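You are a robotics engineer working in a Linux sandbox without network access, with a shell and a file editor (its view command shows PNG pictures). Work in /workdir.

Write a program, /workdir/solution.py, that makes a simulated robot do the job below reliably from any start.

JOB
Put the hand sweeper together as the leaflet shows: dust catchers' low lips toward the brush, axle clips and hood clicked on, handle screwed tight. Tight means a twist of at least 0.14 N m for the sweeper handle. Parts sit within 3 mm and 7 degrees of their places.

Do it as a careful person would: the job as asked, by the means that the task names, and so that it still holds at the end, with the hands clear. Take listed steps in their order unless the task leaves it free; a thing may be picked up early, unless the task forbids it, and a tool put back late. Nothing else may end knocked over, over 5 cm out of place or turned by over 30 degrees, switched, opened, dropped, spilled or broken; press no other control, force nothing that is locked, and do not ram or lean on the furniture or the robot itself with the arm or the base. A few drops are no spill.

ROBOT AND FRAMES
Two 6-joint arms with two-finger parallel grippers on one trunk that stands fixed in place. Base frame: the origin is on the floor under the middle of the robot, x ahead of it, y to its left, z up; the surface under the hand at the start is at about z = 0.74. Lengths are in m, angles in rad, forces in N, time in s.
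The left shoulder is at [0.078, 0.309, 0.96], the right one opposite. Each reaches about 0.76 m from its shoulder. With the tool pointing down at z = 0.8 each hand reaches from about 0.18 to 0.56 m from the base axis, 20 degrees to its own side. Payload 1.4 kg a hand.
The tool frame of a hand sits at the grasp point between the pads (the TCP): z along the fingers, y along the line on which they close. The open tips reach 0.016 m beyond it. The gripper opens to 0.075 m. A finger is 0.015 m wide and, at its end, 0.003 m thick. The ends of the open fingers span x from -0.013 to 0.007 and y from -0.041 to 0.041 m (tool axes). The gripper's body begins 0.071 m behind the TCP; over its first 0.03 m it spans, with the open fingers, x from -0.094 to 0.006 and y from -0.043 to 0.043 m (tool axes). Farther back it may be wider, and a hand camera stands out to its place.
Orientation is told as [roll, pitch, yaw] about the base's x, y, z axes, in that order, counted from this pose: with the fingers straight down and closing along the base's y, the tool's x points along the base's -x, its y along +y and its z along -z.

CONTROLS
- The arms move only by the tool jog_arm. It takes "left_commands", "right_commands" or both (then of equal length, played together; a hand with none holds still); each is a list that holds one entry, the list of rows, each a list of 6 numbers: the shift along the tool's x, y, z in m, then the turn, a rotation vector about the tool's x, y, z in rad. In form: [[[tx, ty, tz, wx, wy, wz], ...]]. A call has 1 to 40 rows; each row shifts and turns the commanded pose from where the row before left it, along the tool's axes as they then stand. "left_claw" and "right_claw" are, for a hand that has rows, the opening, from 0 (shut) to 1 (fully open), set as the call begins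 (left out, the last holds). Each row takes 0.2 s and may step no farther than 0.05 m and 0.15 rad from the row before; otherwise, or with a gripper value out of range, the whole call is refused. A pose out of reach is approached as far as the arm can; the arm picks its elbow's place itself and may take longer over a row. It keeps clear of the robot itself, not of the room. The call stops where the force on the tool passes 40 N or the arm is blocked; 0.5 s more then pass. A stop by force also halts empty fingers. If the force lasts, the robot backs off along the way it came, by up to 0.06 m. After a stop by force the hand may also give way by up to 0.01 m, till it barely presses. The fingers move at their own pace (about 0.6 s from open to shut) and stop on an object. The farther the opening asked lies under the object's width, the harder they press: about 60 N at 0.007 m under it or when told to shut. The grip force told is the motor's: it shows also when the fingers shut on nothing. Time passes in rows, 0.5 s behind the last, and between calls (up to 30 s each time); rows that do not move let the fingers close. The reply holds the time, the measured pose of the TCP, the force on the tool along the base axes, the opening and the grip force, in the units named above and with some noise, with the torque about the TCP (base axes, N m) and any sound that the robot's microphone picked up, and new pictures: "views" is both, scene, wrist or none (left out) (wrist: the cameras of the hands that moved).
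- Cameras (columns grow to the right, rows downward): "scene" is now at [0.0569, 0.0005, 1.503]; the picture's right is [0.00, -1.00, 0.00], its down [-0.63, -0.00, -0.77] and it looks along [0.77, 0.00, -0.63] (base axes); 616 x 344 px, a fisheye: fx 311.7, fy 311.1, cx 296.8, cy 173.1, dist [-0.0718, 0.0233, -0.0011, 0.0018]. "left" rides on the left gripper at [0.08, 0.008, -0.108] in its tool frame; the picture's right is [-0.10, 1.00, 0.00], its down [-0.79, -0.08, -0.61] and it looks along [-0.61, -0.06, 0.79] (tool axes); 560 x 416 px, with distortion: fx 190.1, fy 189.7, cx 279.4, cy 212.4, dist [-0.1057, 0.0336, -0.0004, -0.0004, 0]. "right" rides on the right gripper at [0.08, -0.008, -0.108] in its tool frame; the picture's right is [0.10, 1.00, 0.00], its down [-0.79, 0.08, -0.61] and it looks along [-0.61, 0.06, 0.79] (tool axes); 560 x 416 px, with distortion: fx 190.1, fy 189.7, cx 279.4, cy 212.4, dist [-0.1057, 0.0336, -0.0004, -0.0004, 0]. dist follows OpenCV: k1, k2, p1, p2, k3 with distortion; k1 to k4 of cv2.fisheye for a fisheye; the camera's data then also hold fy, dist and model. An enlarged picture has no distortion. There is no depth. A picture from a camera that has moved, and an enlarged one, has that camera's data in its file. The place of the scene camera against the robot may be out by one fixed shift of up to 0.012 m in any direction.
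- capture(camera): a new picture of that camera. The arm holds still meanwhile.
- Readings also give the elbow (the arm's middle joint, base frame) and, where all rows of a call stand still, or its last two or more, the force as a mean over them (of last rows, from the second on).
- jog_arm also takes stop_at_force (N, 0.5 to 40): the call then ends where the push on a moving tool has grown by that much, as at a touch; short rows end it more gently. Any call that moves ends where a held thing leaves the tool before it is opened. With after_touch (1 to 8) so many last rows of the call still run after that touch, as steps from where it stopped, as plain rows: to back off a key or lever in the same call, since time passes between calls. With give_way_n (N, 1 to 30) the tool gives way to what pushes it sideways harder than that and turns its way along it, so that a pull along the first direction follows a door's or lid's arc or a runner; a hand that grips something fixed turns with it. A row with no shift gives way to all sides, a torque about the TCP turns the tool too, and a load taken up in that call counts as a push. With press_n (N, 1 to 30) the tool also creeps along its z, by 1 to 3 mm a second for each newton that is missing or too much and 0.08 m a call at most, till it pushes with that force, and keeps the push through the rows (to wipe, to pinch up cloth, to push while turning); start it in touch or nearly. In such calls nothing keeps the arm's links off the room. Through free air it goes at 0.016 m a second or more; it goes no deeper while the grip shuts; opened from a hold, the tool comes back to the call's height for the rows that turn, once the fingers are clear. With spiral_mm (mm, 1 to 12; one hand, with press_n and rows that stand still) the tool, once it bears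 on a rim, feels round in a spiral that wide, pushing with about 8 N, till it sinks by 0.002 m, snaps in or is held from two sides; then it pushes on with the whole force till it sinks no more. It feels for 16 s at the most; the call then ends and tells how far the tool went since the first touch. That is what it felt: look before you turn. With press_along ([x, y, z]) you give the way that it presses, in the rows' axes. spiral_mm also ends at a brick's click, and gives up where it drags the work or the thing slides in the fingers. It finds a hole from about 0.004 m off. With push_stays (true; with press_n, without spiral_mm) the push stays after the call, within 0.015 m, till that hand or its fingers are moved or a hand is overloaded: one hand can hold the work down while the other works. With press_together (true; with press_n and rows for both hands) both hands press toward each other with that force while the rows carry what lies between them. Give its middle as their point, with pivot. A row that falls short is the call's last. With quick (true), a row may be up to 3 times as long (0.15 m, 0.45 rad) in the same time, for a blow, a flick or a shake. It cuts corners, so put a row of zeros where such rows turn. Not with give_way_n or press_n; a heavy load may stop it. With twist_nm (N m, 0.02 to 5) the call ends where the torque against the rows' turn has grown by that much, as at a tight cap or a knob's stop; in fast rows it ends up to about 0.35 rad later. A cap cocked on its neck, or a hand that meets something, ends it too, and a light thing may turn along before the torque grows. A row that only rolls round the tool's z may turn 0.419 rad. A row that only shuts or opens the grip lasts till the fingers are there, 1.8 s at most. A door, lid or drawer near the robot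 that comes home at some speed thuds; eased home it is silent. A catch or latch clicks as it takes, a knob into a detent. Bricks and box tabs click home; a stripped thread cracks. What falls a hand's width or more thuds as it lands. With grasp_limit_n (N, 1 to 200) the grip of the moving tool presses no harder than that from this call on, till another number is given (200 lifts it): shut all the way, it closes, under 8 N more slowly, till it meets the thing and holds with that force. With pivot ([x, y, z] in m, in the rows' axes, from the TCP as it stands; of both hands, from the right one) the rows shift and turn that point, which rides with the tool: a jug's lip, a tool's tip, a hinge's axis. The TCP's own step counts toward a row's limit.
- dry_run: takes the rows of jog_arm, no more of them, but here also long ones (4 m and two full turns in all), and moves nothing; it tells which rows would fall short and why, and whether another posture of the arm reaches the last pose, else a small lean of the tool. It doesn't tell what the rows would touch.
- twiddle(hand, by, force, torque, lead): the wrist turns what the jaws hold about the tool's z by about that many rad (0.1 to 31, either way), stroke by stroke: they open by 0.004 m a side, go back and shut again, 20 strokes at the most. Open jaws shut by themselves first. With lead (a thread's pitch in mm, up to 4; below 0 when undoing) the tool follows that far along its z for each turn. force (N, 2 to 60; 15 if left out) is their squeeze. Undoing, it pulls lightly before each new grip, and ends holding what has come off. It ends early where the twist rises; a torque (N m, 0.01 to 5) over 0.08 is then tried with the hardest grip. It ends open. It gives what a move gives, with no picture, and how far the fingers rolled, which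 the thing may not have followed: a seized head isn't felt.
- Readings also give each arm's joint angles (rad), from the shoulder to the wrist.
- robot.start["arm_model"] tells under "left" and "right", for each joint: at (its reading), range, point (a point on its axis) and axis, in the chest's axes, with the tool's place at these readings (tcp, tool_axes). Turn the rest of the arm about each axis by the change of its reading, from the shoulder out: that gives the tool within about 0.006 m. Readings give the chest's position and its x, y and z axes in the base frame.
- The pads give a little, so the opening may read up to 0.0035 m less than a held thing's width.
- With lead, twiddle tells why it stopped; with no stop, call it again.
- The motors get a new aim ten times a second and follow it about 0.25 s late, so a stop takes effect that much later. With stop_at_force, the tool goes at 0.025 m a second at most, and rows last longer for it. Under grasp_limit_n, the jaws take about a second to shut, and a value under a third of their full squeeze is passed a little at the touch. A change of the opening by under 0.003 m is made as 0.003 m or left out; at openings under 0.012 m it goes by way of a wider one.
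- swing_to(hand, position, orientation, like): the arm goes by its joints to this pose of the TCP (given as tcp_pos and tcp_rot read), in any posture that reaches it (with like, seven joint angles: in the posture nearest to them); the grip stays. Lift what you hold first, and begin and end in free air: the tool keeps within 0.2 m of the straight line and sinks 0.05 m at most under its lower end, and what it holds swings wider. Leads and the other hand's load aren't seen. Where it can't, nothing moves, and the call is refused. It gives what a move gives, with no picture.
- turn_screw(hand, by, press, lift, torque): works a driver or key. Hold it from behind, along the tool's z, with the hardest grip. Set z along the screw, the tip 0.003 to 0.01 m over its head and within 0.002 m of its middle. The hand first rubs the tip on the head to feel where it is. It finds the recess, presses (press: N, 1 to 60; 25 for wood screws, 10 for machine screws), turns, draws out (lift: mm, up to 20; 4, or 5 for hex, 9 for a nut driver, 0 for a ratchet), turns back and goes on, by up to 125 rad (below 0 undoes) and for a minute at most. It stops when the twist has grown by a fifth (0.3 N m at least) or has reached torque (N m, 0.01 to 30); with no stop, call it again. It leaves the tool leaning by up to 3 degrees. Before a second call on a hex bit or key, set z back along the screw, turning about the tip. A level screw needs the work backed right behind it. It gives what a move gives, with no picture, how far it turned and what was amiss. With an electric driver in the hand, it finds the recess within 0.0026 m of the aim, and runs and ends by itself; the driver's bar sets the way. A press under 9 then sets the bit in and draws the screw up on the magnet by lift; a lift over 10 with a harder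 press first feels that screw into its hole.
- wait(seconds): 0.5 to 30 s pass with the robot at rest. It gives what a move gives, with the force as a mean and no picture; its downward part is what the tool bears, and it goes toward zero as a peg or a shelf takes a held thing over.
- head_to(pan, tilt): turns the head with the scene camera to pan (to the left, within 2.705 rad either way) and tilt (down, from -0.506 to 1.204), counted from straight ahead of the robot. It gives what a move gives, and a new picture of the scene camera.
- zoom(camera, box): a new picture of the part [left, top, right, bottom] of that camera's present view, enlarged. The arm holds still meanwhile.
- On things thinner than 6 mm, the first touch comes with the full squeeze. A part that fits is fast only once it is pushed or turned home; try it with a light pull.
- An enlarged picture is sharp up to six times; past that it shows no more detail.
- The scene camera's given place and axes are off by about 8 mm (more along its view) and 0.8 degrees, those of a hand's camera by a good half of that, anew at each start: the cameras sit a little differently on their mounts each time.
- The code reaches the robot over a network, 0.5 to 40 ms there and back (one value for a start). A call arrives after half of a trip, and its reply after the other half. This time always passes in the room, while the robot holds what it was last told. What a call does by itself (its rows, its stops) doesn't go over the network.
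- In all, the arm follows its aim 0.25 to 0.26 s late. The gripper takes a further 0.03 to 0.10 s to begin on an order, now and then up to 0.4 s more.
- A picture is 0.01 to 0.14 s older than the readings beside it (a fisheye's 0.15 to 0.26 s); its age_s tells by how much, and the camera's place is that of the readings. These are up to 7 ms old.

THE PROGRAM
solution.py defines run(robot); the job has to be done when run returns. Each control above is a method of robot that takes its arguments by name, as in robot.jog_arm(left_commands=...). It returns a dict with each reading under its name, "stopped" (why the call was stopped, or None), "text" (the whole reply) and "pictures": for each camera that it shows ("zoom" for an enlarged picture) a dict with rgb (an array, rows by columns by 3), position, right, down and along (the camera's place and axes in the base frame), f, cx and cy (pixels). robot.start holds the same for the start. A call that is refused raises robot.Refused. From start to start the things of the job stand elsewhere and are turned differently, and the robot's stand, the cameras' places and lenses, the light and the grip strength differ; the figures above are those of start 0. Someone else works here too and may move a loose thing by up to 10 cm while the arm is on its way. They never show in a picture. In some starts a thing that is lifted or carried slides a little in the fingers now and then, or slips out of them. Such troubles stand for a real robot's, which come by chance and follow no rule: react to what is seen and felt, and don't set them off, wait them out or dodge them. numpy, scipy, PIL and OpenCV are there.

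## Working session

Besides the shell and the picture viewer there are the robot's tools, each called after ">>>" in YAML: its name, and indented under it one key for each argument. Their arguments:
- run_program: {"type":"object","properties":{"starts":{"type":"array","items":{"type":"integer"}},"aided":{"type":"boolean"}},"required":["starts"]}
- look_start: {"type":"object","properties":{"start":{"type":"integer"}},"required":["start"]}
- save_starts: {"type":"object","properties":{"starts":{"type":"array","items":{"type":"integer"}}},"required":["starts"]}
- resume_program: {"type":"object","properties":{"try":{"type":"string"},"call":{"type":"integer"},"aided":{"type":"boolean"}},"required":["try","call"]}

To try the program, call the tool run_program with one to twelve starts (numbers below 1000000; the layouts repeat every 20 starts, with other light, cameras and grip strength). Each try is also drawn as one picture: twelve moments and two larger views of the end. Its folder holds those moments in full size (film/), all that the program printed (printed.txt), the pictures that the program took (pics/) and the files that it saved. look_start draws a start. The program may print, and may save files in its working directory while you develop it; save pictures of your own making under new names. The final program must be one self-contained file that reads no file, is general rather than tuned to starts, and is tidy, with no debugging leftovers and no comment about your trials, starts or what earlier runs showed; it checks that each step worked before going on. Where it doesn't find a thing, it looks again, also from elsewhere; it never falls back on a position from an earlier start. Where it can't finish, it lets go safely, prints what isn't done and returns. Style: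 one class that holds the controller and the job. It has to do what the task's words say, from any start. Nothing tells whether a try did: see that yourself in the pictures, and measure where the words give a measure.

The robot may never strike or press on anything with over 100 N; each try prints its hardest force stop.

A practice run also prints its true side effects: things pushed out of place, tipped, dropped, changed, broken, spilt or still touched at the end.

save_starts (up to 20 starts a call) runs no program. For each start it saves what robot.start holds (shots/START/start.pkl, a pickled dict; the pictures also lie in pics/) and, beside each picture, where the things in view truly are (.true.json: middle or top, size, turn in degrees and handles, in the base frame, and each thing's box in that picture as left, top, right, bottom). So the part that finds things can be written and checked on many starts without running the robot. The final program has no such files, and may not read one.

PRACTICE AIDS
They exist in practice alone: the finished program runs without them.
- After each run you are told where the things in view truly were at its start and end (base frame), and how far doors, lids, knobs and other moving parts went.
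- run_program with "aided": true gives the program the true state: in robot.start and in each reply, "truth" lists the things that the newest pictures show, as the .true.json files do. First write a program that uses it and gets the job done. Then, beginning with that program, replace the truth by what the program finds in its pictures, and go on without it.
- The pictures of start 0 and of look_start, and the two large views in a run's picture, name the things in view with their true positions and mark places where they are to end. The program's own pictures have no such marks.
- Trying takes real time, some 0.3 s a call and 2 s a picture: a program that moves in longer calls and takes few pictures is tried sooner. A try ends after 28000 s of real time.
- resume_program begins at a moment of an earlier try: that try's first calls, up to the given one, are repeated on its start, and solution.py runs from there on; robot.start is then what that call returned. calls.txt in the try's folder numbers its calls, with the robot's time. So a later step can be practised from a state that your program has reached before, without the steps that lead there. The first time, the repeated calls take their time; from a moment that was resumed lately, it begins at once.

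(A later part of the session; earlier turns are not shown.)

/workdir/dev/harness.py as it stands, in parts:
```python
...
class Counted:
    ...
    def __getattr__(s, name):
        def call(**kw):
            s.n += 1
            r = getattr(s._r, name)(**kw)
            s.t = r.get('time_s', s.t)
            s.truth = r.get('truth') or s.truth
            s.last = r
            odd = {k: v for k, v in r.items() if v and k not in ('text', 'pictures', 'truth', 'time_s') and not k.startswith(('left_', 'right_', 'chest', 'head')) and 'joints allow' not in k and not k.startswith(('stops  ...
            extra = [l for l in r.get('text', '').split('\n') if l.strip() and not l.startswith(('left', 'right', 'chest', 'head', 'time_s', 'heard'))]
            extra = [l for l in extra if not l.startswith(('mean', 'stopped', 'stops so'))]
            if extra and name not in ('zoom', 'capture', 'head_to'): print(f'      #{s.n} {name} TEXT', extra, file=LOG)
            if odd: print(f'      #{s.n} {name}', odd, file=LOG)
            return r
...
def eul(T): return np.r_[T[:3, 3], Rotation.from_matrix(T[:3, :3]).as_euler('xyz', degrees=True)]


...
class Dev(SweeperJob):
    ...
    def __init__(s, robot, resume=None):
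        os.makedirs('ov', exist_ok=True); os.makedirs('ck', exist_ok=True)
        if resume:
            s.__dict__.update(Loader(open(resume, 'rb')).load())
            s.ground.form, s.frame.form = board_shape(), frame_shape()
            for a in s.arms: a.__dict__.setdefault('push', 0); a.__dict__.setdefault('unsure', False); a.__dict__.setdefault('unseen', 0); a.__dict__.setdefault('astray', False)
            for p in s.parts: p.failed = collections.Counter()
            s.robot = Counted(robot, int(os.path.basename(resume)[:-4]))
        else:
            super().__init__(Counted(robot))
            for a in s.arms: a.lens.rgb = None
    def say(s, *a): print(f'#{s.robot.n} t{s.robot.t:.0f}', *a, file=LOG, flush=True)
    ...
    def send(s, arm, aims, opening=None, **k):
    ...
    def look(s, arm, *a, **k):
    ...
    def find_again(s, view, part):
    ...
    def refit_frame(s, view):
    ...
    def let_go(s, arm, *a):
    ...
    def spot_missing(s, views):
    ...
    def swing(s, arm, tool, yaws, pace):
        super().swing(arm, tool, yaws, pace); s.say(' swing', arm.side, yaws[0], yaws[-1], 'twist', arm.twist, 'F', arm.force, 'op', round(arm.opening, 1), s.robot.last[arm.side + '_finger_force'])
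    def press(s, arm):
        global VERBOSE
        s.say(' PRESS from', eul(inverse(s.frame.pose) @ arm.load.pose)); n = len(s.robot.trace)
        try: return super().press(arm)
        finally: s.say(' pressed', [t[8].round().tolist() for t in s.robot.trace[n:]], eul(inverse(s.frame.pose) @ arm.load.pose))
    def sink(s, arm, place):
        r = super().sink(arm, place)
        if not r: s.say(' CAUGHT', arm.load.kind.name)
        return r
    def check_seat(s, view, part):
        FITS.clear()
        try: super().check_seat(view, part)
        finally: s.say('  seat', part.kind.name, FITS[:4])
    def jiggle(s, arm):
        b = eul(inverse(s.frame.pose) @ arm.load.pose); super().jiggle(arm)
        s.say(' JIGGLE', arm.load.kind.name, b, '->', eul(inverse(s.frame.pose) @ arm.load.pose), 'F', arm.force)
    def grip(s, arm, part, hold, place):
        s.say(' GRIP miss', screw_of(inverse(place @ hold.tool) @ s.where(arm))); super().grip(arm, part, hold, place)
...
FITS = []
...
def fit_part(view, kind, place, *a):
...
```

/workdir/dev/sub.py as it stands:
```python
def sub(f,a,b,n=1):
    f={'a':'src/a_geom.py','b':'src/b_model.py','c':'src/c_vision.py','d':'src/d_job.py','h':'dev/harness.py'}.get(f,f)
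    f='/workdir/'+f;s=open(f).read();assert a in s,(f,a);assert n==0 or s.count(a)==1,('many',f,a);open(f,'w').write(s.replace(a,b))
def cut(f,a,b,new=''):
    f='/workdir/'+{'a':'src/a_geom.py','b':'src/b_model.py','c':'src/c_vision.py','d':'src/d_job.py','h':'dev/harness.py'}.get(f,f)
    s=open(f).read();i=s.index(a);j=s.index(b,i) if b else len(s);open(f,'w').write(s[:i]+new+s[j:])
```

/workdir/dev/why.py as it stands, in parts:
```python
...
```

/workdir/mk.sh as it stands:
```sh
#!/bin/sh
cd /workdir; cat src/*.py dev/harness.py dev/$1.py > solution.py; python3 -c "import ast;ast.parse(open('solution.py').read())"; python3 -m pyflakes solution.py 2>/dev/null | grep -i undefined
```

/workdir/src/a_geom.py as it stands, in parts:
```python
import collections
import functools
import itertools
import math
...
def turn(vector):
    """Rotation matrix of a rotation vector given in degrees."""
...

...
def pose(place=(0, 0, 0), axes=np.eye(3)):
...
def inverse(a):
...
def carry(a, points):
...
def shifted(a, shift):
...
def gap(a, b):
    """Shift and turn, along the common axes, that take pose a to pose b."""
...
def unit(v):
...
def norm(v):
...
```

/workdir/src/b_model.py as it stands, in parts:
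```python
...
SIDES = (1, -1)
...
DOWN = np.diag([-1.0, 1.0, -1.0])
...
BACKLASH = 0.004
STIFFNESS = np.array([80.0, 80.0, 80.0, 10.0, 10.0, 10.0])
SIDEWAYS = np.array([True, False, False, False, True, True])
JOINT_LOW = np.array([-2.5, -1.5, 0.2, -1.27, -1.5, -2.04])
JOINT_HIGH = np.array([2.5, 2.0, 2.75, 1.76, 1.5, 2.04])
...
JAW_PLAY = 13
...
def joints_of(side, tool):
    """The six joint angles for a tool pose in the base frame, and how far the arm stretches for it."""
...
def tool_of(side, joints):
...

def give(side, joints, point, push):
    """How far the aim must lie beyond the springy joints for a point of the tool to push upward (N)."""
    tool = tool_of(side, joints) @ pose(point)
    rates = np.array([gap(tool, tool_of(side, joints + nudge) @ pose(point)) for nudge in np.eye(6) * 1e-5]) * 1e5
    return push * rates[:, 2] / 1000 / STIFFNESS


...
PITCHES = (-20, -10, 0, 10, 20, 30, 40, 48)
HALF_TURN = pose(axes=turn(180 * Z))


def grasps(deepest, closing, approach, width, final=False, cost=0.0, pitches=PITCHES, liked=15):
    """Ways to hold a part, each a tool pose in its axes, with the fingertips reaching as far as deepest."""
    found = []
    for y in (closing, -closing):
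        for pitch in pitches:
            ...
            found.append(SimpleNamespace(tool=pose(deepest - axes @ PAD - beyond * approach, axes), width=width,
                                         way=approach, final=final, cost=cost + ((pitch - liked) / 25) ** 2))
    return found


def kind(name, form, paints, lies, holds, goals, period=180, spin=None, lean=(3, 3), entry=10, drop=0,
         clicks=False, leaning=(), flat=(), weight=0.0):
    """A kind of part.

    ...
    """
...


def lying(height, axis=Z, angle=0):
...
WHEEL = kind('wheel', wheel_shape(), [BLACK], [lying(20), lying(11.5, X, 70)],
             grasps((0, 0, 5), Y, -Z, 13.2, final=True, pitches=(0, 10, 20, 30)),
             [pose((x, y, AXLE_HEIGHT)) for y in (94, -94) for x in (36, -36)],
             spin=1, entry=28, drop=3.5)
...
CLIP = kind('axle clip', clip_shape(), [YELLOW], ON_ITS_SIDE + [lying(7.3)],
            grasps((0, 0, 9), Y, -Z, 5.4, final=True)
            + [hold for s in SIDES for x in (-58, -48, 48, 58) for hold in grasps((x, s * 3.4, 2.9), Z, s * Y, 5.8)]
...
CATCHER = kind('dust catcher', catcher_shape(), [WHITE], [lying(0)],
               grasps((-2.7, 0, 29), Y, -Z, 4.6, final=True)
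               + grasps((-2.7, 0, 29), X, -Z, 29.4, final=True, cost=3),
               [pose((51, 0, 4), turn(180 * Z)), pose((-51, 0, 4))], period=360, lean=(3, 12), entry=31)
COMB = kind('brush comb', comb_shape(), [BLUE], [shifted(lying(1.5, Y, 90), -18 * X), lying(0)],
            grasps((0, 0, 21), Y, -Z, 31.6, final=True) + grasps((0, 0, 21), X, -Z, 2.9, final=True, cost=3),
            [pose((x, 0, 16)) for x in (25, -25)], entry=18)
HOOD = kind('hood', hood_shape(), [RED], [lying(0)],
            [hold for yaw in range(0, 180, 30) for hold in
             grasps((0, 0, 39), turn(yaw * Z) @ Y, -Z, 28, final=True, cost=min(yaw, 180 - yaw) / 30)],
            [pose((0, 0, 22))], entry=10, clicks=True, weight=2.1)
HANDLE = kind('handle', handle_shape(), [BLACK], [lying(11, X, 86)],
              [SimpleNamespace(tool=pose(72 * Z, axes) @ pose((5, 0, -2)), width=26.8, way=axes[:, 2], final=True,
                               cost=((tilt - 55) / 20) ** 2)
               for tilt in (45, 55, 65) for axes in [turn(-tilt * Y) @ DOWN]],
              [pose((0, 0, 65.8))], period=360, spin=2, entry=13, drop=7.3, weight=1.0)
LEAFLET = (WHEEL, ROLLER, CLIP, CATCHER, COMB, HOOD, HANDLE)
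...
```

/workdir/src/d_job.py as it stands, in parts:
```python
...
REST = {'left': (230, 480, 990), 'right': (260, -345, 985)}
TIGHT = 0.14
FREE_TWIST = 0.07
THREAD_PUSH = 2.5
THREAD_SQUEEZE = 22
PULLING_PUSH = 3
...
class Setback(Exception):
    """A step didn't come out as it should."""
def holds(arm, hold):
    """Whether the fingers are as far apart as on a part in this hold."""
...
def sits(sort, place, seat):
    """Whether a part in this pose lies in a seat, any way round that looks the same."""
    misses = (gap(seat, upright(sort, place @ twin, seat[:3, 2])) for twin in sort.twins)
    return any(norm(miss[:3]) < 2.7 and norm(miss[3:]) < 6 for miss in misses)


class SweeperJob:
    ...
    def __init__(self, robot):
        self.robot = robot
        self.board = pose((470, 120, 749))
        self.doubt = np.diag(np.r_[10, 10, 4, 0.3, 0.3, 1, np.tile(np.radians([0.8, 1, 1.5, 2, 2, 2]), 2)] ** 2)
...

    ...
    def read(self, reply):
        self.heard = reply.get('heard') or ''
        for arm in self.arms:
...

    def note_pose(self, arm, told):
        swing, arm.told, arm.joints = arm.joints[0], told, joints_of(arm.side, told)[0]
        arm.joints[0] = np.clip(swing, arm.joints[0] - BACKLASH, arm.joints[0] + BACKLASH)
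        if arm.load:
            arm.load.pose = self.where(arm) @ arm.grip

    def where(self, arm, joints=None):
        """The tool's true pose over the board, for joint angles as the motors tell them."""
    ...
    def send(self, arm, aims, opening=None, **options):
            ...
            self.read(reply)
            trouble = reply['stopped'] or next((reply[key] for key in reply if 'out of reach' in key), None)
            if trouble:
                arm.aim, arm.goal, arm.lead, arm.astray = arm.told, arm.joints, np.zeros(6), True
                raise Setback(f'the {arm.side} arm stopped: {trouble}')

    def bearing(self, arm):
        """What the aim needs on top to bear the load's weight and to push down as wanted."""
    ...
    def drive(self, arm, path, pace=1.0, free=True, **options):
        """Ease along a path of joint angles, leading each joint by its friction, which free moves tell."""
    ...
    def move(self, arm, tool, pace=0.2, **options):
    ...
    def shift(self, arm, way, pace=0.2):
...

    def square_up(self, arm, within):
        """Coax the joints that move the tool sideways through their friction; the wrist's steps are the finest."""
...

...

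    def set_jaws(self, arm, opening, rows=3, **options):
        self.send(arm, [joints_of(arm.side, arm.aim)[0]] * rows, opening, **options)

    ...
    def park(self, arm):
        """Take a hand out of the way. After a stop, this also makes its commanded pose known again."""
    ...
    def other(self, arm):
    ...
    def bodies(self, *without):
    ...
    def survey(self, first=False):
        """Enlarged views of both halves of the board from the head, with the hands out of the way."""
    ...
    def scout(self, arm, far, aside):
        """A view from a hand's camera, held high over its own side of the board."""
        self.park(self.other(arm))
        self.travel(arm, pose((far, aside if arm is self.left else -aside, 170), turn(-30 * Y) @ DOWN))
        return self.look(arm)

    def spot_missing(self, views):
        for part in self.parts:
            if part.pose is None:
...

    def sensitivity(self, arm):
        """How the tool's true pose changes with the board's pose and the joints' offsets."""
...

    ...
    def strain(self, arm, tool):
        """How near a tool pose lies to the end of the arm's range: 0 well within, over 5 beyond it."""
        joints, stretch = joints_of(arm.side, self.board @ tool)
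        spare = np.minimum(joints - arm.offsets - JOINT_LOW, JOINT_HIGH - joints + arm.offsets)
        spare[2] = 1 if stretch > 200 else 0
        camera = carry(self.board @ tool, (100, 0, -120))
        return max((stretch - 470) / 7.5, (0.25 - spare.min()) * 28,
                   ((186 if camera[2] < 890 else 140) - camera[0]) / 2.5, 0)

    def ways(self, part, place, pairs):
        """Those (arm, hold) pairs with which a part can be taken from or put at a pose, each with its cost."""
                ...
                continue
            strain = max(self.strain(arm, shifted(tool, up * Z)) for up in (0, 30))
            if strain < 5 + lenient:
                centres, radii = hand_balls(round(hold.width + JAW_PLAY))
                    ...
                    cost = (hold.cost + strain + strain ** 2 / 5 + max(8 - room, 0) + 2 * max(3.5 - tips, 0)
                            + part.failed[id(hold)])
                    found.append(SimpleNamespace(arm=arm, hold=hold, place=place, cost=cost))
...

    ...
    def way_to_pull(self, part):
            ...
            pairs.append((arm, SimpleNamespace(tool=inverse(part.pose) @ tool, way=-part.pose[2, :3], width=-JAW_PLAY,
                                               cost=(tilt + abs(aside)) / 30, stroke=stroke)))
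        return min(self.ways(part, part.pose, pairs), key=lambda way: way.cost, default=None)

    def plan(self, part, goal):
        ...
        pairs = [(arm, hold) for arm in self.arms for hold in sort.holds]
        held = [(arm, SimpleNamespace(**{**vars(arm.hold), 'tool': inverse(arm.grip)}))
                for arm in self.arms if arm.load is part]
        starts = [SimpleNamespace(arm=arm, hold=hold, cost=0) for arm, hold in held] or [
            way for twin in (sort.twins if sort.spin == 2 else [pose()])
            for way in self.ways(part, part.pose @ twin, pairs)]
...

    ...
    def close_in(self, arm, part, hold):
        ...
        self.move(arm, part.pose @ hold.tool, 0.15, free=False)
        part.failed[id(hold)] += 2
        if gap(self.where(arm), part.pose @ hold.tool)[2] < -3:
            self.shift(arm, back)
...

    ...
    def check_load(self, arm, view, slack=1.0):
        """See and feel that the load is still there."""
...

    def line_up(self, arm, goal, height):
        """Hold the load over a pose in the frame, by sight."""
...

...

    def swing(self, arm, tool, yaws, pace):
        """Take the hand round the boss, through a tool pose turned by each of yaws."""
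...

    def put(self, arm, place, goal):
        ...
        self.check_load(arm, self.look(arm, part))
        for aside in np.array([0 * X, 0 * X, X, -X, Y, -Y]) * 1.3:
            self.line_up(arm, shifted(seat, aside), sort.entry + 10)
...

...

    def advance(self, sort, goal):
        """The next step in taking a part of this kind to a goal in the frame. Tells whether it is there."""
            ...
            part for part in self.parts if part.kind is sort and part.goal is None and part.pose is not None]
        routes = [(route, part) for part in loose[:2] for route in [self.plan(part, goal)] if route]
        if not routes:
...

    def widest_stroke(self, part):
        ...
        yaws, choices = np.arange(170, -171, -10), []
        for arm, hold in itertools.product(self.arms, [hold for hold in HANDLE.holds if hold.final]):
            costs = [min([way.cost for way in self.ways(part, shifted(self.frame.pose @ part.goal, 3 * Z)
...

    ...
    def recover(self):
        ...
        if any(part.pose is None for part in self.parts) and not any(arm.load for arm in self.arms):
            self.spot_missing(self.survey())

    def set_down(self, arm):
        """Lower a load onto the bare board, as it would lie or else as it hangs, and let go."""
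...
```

```bash
cd /workdir && cp -r src /tmp/src_033 && cat > /tmp/ed.py <<'E'
exec(open('/workdir/dev/sub.py').read())
# --- sounds, play, lenient escape
sub('d',"self.heard = reply.get('heard') or ''","self.heard += reply.get('heard') or ''")
sub('d',"        self.robot = robot\n","        self.robot, self.heard = robot, ''\n")
sub('d',"""        swing, arm.told, arm.joints = arm.joints[0], told, joints_of(arm.side, told)[0]
        arm.joints[0] = np.clip(swing, arm.joints[0] - BACKLASH, arm.joints[0] + BACKLASH)
""","""        swing, arm.told, arm.joints = arm.joints[0], told, joints_of(arm.side, told)[0]
        arm.play = np.clip(arm.joints[0] - swing, -BACKLASH, BACKLASH)
        arm.joints[0] -= arm.play
""")
sub('d',"""            trouble = reply['stopped'] or next((reply[key] for key in reply if 'out of reach' in key), None)
""","""            trouble = reply['stopped'] or next((reply[key] for key in reply
                                                if 'out of reach' in key and not arm.astray), None)
""")
cut('d',"    def square_up(self","    def set_jaws(self",'''    def rates(self, arm):
        """How the load's pose changes with each joint."""
        return np.transpose([gap(arm.load.pose, self.where(arm, arm.joints + nudge) @ arm.grip)
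                             for nudge in np.eye(6) * 1e-5]) * 1e5

    def rest_joints(self, arm):
        """Aim each joint at where it stands, in the middle of its friction."""
        arm.goal, arm.lead = arm.joints, np.r_[arm.play, arm.lags.mean(0)[1:]]

    def square_up(self, arm, place):
        """Coax the wrist through its friction till the load is neither aside of a place nor turned from it.

        The shoulder's swing stays as it is: it has play, which only a picture tells.
        """
        rates = self.rates(arm)
        measure = np.array([np.r_[unit(rates[:3, 0]), 0, 0, 0], np.r_[0, 0, 0, 1.3 * Z]])
        lead = np.zeros(6)
        for _ in range(6):
            self.rest_joints(arm)
            miss = measure @ gap(arm.load.pose, place)
            if np.abs(miss).max() < 0.25:
                break
            step = np.r_[0, 0, 0, 0, np.linalg.solve(measure @ rates[:, 4:], miss)]
            way, lag = np.sign(step), np.where(step > 0, arm.lags[1], arm.lags[0])
            lead = np.where(np.abs(step) > 0.001, way * np.maximum(way * lead + 0.0015, way * lag - 0.001), arm.lead)
            self.send(arm, [arm.goal + step + lead + self.bearing(arm)])
        self.rest_joints(arm)

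    def glide(self, arm, place):
        """A step of the load down to a place, by two joints that never turn back, so their friction stays the same."""
        rates, way = self.rates(arm)[:3], gap(arm.load.pose, place)[:3]
        if way[2] < 0:
            pitch = min(np.linalg.lstsq(rates[:, [1, 3]], way, rcond=None)[0][1], 0)
            step = np.array([0, (way[2] - rates[2, 3] * pitch) / rates[2, 1], 0, pitch, 0, 0])
            arm.lead[[1, 3]] = arm.lags[1, 1], arm.lags[0, 3]
            self.send(arm, [arm.goal + share * step + arm.lead + self.bearing(arm) for share in (0.5, 0.9, 1)])
            arm.goal = arm.goal + step

''')
# --- strain
cut('d',"        joints, stretch = joints_of(arm.side, self.board @ tool)\n        spare","    def ways(self",'''        joints, stretch = joints_of(arm.side, self.board @ tool)
        joints = joints - arm.offsets
        spare = np.minimum(joints - JOINT_LOW, JOINT_HIGH - joints)
        spare[2] = 1 if stretch > 200 else 0
        return max((stretch - 470) / 7.5, (0.25 - spare.min()) * 28, (22 - trunk_room(arm.side, joints)) / 2.5, 0)

''')
sub('b','''def give(side''','''def trunk_room(side, joints):
    """How near the hand's camera and body come to the space that the robot keeps clear round its trunk."""
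    centres = carry(tool_of(side, joints), [(87, 0, -117), (-49, 0, -78)])
    beyond = np.c_[centres[:, 0], np.abs(centres[:, 1]), centres[:, 2]] - (159, 276, 853)
    return (np.linalg.norm(beyond.clip(0), axis=1) - (17, 70)).min()


def give(side''')
sub('d',"""            strain = max(self.strain(arm, shifted(tool, up * Z)) for up in (0, 30))
""","""            strain = 0
            for each in (tool, shifted(tool, 30 * Z), *(place @ onward @ hold.tool for onward in hold.onward)):
                strain = max(strain, self.strain(arm, each)) if strain < 5 + lenient else strain
""")
sub('d',"part.failed[id(hold)])","part.failed[arm.side, id(hold)])")
sub('d',"""cost=(tilt + abs(aside)) / 30, stroke=stroke)))""","""cost=(tilt + abs(aside)) / 30, stroke=stroke,
                                               onward=[pose(stroke @ part.pose[:3, :3])])))""")
sub('d',"""        self.park(self.other(arm))
        opening, planned = hold.width + JAW_PLAY, part.pose
""","""        self.park(self.other(arm))
        if arm.astray:
            self.park(arm)
        part.failed[arm.side, id(hold)] += 2
        opening, planned = hold.width + JAW_PLAY, part.pose
""")
sub('d',"        part.failed[id(hold)] += 2\n","")
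# --- putting
cut('d',"    def line_up(self","    def swing(self",'''    def line_up(self, arm, goal):
        """Hold the load just over a pose in the frame, by sight."""
        above = shifted(goal, (arm.load.kind.entry + 10) * Z)
        for _ in range(5):
            self.move(arm, self.frame.pose @ above @ inverse(arm.grip), 0.3)
            view = self.look(arm, arm.load)
            self.refit_frame(view)
            self.check_load(arm, view, 0.5)
            miss = gap(arm.load.pose, self.frame.pose @ above)
            if view.sure and norm(miss[:2]) < 2.5 and miss[2] < 3 and norm(miss[3:]) < 1.3:
                break
        if not view.sure:
            raise Setback('the frame is not seen well enough')
        self.square_up(arm, self.frame.pose @ above)

    def sink(self, arm, place):
        """Lower the load into the frame in stages, pushing lightly where it sticks. Tells whether it got there."""
        sort = arm.load.kind
        for height in (7, 4, 1.5):
            self.glide(arm, shifted(place, (sort.entry + height) * Z))
        for height in [*np.arange(sort.entry - 3, sort.drop + 2, -6), sort.drop - 1]:
            self.glide(arm, shifted(place, height * Z))
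            deep_enough = place[2, 3] + height + 3.5
            if arm.load.pose[2, 3] > deep_enough:
                arm.push = SEATING_PUSH
                self.drive(arm, [arm.goal] * 2, free=False)
                if arm.load.pose[2, 3] > deep_enough:
                    return False
        return holds(arm, arm.hold)

    def clicked(self):
        return 'snap' in self.heard or 'click' in self.heard

    def press(self, arm):
        """Push the load straight down, harder and harder, till it clicks."""
        start, per_newton, push = arm.joints, give(arm.side, arm.joints, arm.grip[:3, 3], -1), 8
        while not self.clicked() and push < 50 and norm(arm.force) < 37 and holds(arm, arm.hold):
            push += min(6, 38.5 - norm(arm.force))
            with contextlib.suppress(Setback):  # A hard push may count as being blocked, which ends it.
                self.send(arm, [start + push * per_newton] * 2)
        if norm(gap(arm.aim, arm.told)[:3]) > 20:
            self.send(arm, [start + share * push * per_newton for share in (0.6, 0.3, 0.1, 0)])
        arm.goal, arm.lead = start, np.zeros(6)

    def fit_in(self, arm, place):
        """Sink the load into its place, and click it on or start its thread if it is so made. Tells whether it went."""
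        sort, self.heard = arm.load.kind, ''
        there = self.sink(arm, place)
        if there and sort.clicks and not self.clicked():
            self.press(arm)
        if there and sort is HANDLE:
            arm.push = THREAD_PUSH
            self.swing(arm, self.where(arm), np.arange(-5, -FIRST_TURN - 1, -5), 0.5)
            there = arm.load.pose[2, 3] < place[2, 3] + sort.drop + 4
        return self.clicked() if sort.clicks else there

''')
cut('d',"        for aside in np.array([0 * X","    def advance(self",'''        asides, along = list(ASIDES), 0
        for _ in ASIDES:
            aimed = shifted(seat, asides[0] + along * Y)
            self.line_up(arm, aimed)
            before = arm.load.pose
            if self.fit_in(arm, self.frame.pose @ aimed):
                break
            roll = gap(before, arm.load.pose)[3]
            if sort in (CATCHER, COMB) and abs(roll) > 0.5:  # The higher end has landed on a clip.
                along -= 0.6 * np.sign(roll)
            else:
                asides.pop(0)
            arm.push = 0
            self.move(arm, shifted(self.frame.pose @ seat, (sort.entry + 20) * Z) @ inverse(arm.grip))
            if arm.astray:
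                raise Setback(f'the {sort.name} does not click on')
        else:
            arm.unsure = True
            raise Setback(f'the {sort.name} catches on the frame')
        self.let_go(arm)
        part.pose, part.goal = shifted(self.frame.pose @ seat, sort.drop * Z * (sort is HANDLE)), goal
        self.shift(arm, -45 * self.where(arm)[:3, 2] if sort is HANDLE else 36 * Z)
        if not sort.clicks:
            self.check_seat(arm, part)

    def check_seat(self, arm, part):
        """See that a fitted part sits in its place, if need be from a second point; if not, it is loose again."""
        for step in (None, 20 * Z + 15 * Y):
            if step is not None:
                self.shift(arm, step, 0.4)
            view = self.look(arm, part)
            near, far = (fit_part(view, part.kind, part.pose, self.bodies(part), *spread)
                         for spread in ((0.7, 1), (4, 6)))
            if near.share > 0.3 and (far.share < max(near.share + 0.12, 0.6) or sits(part.kind, far.pose, part.pose)):
                if near.share > 0.6 and part.kind is CATCHER:
                    part.pose = shifted(part.pose, np.clip(gap(part.pose, near.pose)[:3], -1.1, 1.1) * [0.5, 1, 0])
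                return
        seat, goal, part.pose, part.goal = part.pose, part.goal, far.pose, None
        self.find_again(view, part)
        if not sits(part.kind, part.pose, seat):
            raise Setback(f'the {part.kind.name} does not sit in its place')
        part.pose, part.goal = seat, goal

''')
sub('d',"norm(miss[:3]) < 2.7 and","norm(miss[:3]) < 3.5 and")
sub('d',"""        routes = [(route, part) for part in loose[:2] for route""","""        in_the_way = [part for part in loose if (np.abs(gap(self.frame.pose, part.pose)[:2]) < (76, 110)).all()]
        routes = [(route, part) for part in in_the_way or loose[:2] for route""")
sub('d',"THREAD_PUSH = 2.5\n","SEATING_PUSH = 3.5\nASIDES = np.array([0 * X, 0 * X, X, -X, Y, -Y, 1.8 * X, -1.8 * X])\nTHREAD_PUSH = 2.5\n")
sub('b',"def grasps(deepest, closing, approach, width, final=False, cost=0.0, pitches=PITCHES, liked=15):","def grasps(deepest, closing, approach, width, final=False, cost=0.0, pitches=PITCHES, liked=15, leeway=25):")
sub('b',"""way=approach, final=final, cost=cost + ((pitch - liked) / 25) ** 2))""","""way=approach, final=final, onward=[],
                                         cost=cost + ((pitch - liked) / leeway) ** 2))""")
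sub('b',"grasps((0, 0, 9), Y, -Z, 5.4, final=True)","grasps((0, 0, 9), Y, -Z, 5.4, final=True, liked=10, leeway=13)")
sub('b',"28, final=True, cost=min(yaw, 180 - yaw) / 30)]","28, final=True, cost=min(yaw, 180 - yaw) / 30,\n                    liked=10, leeway=9)]")
sub('b',"""                               cost=((tilt - 55) / 20) ** 2)""","""                               onward=[pose(axes=turn(-FIRST_TURN * Z))], cost=((tilt - 55) / 20) ** 2)""")
sub('b',"HALF_TURN = pose","FIRST_TURN = 30\nHALF_TURN = pose")
sub('a',"import collections\n","import collections\nimport contextlib\n")
sub('b',"SIDEWAYS = np.array([True, False, False, False, True, True])\n","")
# harness
cut('h',"    def press(s, arm):","    def grip(s, arm",'''    def press(s, arm):
        s.say(' PRESS from', eul(inverse(s.frame.pose) @ arm.load.pose)); n = len(s.robot.trace)
        try: return super().press(arm)
        finally: s.say(' pressed', [t[8].round().tolist() for t in s.robot.trace[n:]], eul(inverse(s.frame.pose) @ arm.load.pose))
    def glide(s, arm, place):
        super().glide(arm, place); s.gl.append(gap(place, arm.load.pose)[:3].round(1).tolist())
    def fit_in(s, arm, place):
        s.gl = []; b = gap(place, arm.load.pose)
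        r = super().fit_in(arm, place)
        s.say(' SUNK' if r else ' CAUGHT', arm.load.kind.name, arm.side[0], round(math.degrees(math.acos(-s.where(arm)[2, 2]))), 'from', b.round(1), 'to', gap(place, arm.load.pose).round(1), 'push', arm.push, s.gl)
        return r
    def check_seat(s, arm, part):
        try: super().check_seat(arm, part)
        finally: s.say('  seat', part.kind.name, FITS[-2:])
''')
sub('h',"if not l.startswith(('mean', 'stopped', 'stops so'))]","if not l.startswith(('mean', 'stopped', 'stops so'))]; extra = [l for l in extra if 'stops so far' not in l]")
sub('h',"not k.startswith(('stops so', 'stopped in'))}","not k.startswith(('stops so', 'stopped in'))}; odd.pop('stops so far', 0)")
sub('h',"for p in s.parts: p.failed = collections.Counter()","for p in s.parts: p.failed = collections.Counter()\n            for a in s.arms:\n                a.__dict__.setdefault('play', 0)\n                if hasattr(a, 'hold'): a.hold.__dict__.setdefault('onward', [])")
E
python3 /tmp/ed.py && head -20 src/a_geom.py && grep -n "SIDEWAYS\|self.lower\|self.approach\|jiggle" src/*.py; cat dev/cover.py
```

```text
import collections
import contextlib
import functools
import itertools
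import math
from types import SimpleNamespace

import cv2
import numpy as np
from scipy.spatial.transform import Rotation

X, Y, Z = np.eye(3)


# ---------------------------------------------------------------- rigid motions

def turn(vector):
    """Rotation matrix of a rotation vector given in degrees."""
    return Rotation.from_rotvec(np.array(vector, float), degrees=True).as_matrix()

exec(open('/workdir/dev/off.py').read());exec(open('/workdir/dev/why.py').read())
def layout(s):
    j=job(f'runs/028_start{s}/ck/9.pkl' if 1<=s<=12 else f'runs/031_start{s or 20}/ck/9.pkl');j.board=pose(true_board(s))
    for a in j.arms:a.joints=a.goal=joints_of(a.side,pose(REST[a.side],DOWN))[0]
    j.say=lambda *a:None
    return j
def simulate(j,sorts=LEAFLET,talk=True):
    out=[];ok=True
    for sort in LEAFLET:
        for goal in sort.goals:
            if any(p.goal is goal for p in j.parts):continue
            if sort not in sorts:
                p=next(p for p in j.parts if p.kind is sort and p.goal is None);p.goal=goal;p.pose=j.frame.pose@goal;continue
            txt=''
            for step in range(9):
                loose=[a.load for a in j.arms if a.load] or [p for p in j.parts if p.kind is sort and p.goal is None]
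                routes=[(r,p) for p in loose[:2] for r in [j.plan(p,goal)] if r]
                if not routes:
                    txt+=' NONE';ok=False
                    if talk:
                        for p in loose:print('   no route',sort.name,eul(p.pose));why(j,p,p.pose,[(a,h) for a in j.arms for h in sort.holds],3)
                    p=loose[0];p.goal=goal;p.pose=j.frame.pose@goal
                    for a in j.arms:a.load=None
                    break
                r,p=min(routes,key=lambda x:x[0].cost);a=r.first.arm
                if r.then=='pull':
                    h=r.first.hold;txt+=f' PULL{a.side[0]}({r.cost:.0f},{eul(p.pose@h.tool@pose(axes=DOWN))[3:].round()},{h.stroke.round()})';p.pose=shifted(p.pose,.8*h.stroke)
                elif a.load is None:
                    p.pose=r.first.place;a.load=p;a.hold=r.first.hold;a.grip=inverse(a.hold.tool);p.stands=False;txt+=f' {a.side[0]}{a.hold.width:g}({r.cost:.0f})'
                elif r.then=='pass':
                    t=r.taker.arm;t.load=p;t.hold=r.taker.hold;t.grip=inverse(t.hold.tool);a.load=None;txt+=f'>{t.side[0]}{t.hold.width:g}'
                elif r.then=='lay':p.pose=r.place;a.load=None;txt+=' lay'
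                else:p.goal=goal;p.pose=j.frame.pose@goal;a.load=None;break
            else:txt+=' LOOP';ok=False
            out.append(sort.name.split()[-1][:4]+txt)
    return ok,' | '.join(out)
if __name__=='__main__' and len(sys.argv)>1 and sys.argv[1]!='lib':
    for s in eval(sys.argv[1]):
        t=time.time();j=layout(s);ok,txt=simulate(j,eval(sys.argv[2]) if len(sys.argv)>2 else LEAFLET);print(s,txt,f'{time.time()-t:.0f}s',flush=True)
```

```bash
cd /workdir && cat > /tmp/ed.py <<'E'
exec(open('/workdir/dev/sub.py').read())
sub('d',"""        if norm(gap(arm.aim, arm.told)[:3]) > 20:
            self.send(arm, [start + share * push * per_newton for share in (0.6, 0.3, 0.1, 0)])
""","""        if norm(gap(arm.aim, arm.told)[:3]) > 20:
            with contextlib.suppress(Setback):
                self.send(arm, [start + share * push * per_newton for share in (0.6, 0.3, 0.1, 0)])
""")
sub('b',"""def kind(name""","""def altered(thing, **changes):
    return SimpleNamespace(**{**vars(thing), **changes})


def kind(name""")
sub('d',"held = [(arm, SimpleNamespace(**{**vars(arm.hold), 'tool': inverse(arm.grip)}))\n                for arm in self.arms if arm.load is part]","held = [(arm, altered(arm.hold, tool=inverse(arm.grip))) for arm in self.arms if arm.load is part]")
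sub('d',"SimpleNamespace(**{**vars(arm.hold), 'tool': inverse(arm.grip)})","altered(arm.hold, tool=inverse(arm.grip))")
sub('d',"itertools.product(self.arms, [hold for hold in HANDLE.holds if hold.final])","itertools.product(self.arms, [altered(hold, onward=[]) for hold in HANDLE.holds if hold.final])")
sub('d',"(sort.twins if sort.spin == 2 else [pose()])","(sort.twins if sort is HANDLE or sort.spin and not part.stands else [pose()])")
sub('b',"""             grasps((0, 0, 5), Y, -Z, 13.2, final=True, pitches=(0, 10, 20, 30)),""","""             grasps((0, 0, 5), Y, -Z, 13.2, final=True, pitches=(0, 10, 20, 30))
             + [hold for s in SIDES for hold in grasps((0, s * 6, 0), X, s * Y, 40, cost=2)],""")
sub('b',"""grasps((0, 0, 21), X, -Z, 2.9, final=True, cost=3),""","""grasps((0, 0, 21), X, -Z, 2.9, final=True, cost=3)
            + [hold for s in SIDES for y in (-50, 50) for hold in grasps((s * 1.7, y, 9), Z, s * X, 17.9, cost=3)]
            + [hold for s in SIDES for hold in grasps((s * 1.7, 0, 27), Y, s * X, 31.6, cost=2)],""")
sub('b',"[shifted(lying(1.5, Y, 90), -18 * X), lying(0)],","[shifted(lying(1.5, Y, 90), -18 * X), lying(0)],")
sub('b',"[lying(11, X, 86)],","[lying(11, Y, 86)],")
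sub('b',"""for axes in [turn(-tilt * Y) @ DOWN]],""","""for axes in [turn(-tilt * Y) @ DOWN]]
              + [hold for way in (X, Y, -X) for hold in grasps(10 * way + 108 * Z, np.cross(Z, way), way, 26.8, cost=2)],""")
# search
sub('d',"""            self.spot_missing(self.survey())

    def set_down""","""            self.search()

    def set_down""")
sub('d',"""    def sensitivity(self""",'''    def search(self):
        """Look for the missing parts from the head, and then from closer by."""
        self.spot_missing(self.survey())
        for arm, (far, aside) in itertools.product(self.arms, SCOUTING):
            if any(part.pose is None for part in self.parts):
                self.spot_missing([self.scout(arm, far, aside)])

    def sensitivity(self''')
sub('d',"TIGHT = 0.14\n","SCOUTING = ((60, 270), (-60, 270), (-20, 60))\nTIGHT = 0.14\n")
E
python3 /tmp/ed.py && ./mk.sh t1 && (python3 dev/cover.py "range(0,20,2)" > /tmp/c0.txt & python3 dev/cover.py "range(1,20,2)" > /tmp/c1.txt; wait; cat /tmp/c0.txt /tmp/c1.txt | sed 's/whee [lr]13.2([0-9]) | //g' | cut -c1-260)
```

```text
(no output)
```

```bash
cd /workdir; grep -n "altered\|def search\|SCOUTING" src/*.py; wc -l src/*.py; cat mk.sh
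```

```text
src/b_model.py:239:def altered(thing, **changes):
src/d_job.py:7:SCOUTING = ((60, 270), (-60, 270), (-20, 60))
src/d_job.py:290:    def search(self):
src/d_job.py:293:        for arm, (far, aside) in itertools.product(self.arms, SCOUTING):
src/d_job.py:507:        held = [(arm, altered(arm.hold, tool=inverse(arm.grip))) for arm in self.arms if arm.load is part]
src/d_job.py:777:        for arm, hold in itertools.product(self.arms, [altered(hold, onward=[]) for hold in HANDLE.holds if hold.final]):
src/d_job.py:837:        part, hold = arm.load, altered(arm.hold, tool=inverse(arm.grip))
  178 src/a_geom.py
  309 src/b_model.py
  351 src/c_vision.py
  894 src/d_job.py
 1732 total
#!/bin/sh
cd /workdir; cat src/*.py dev/harness.py dev/$1.py > solution.py; python3 -c "import ast;ast.parse(open('solution.py').read())"; python3 -m pyflakes solution.py 2>/dev/null | grep -i undefined
```

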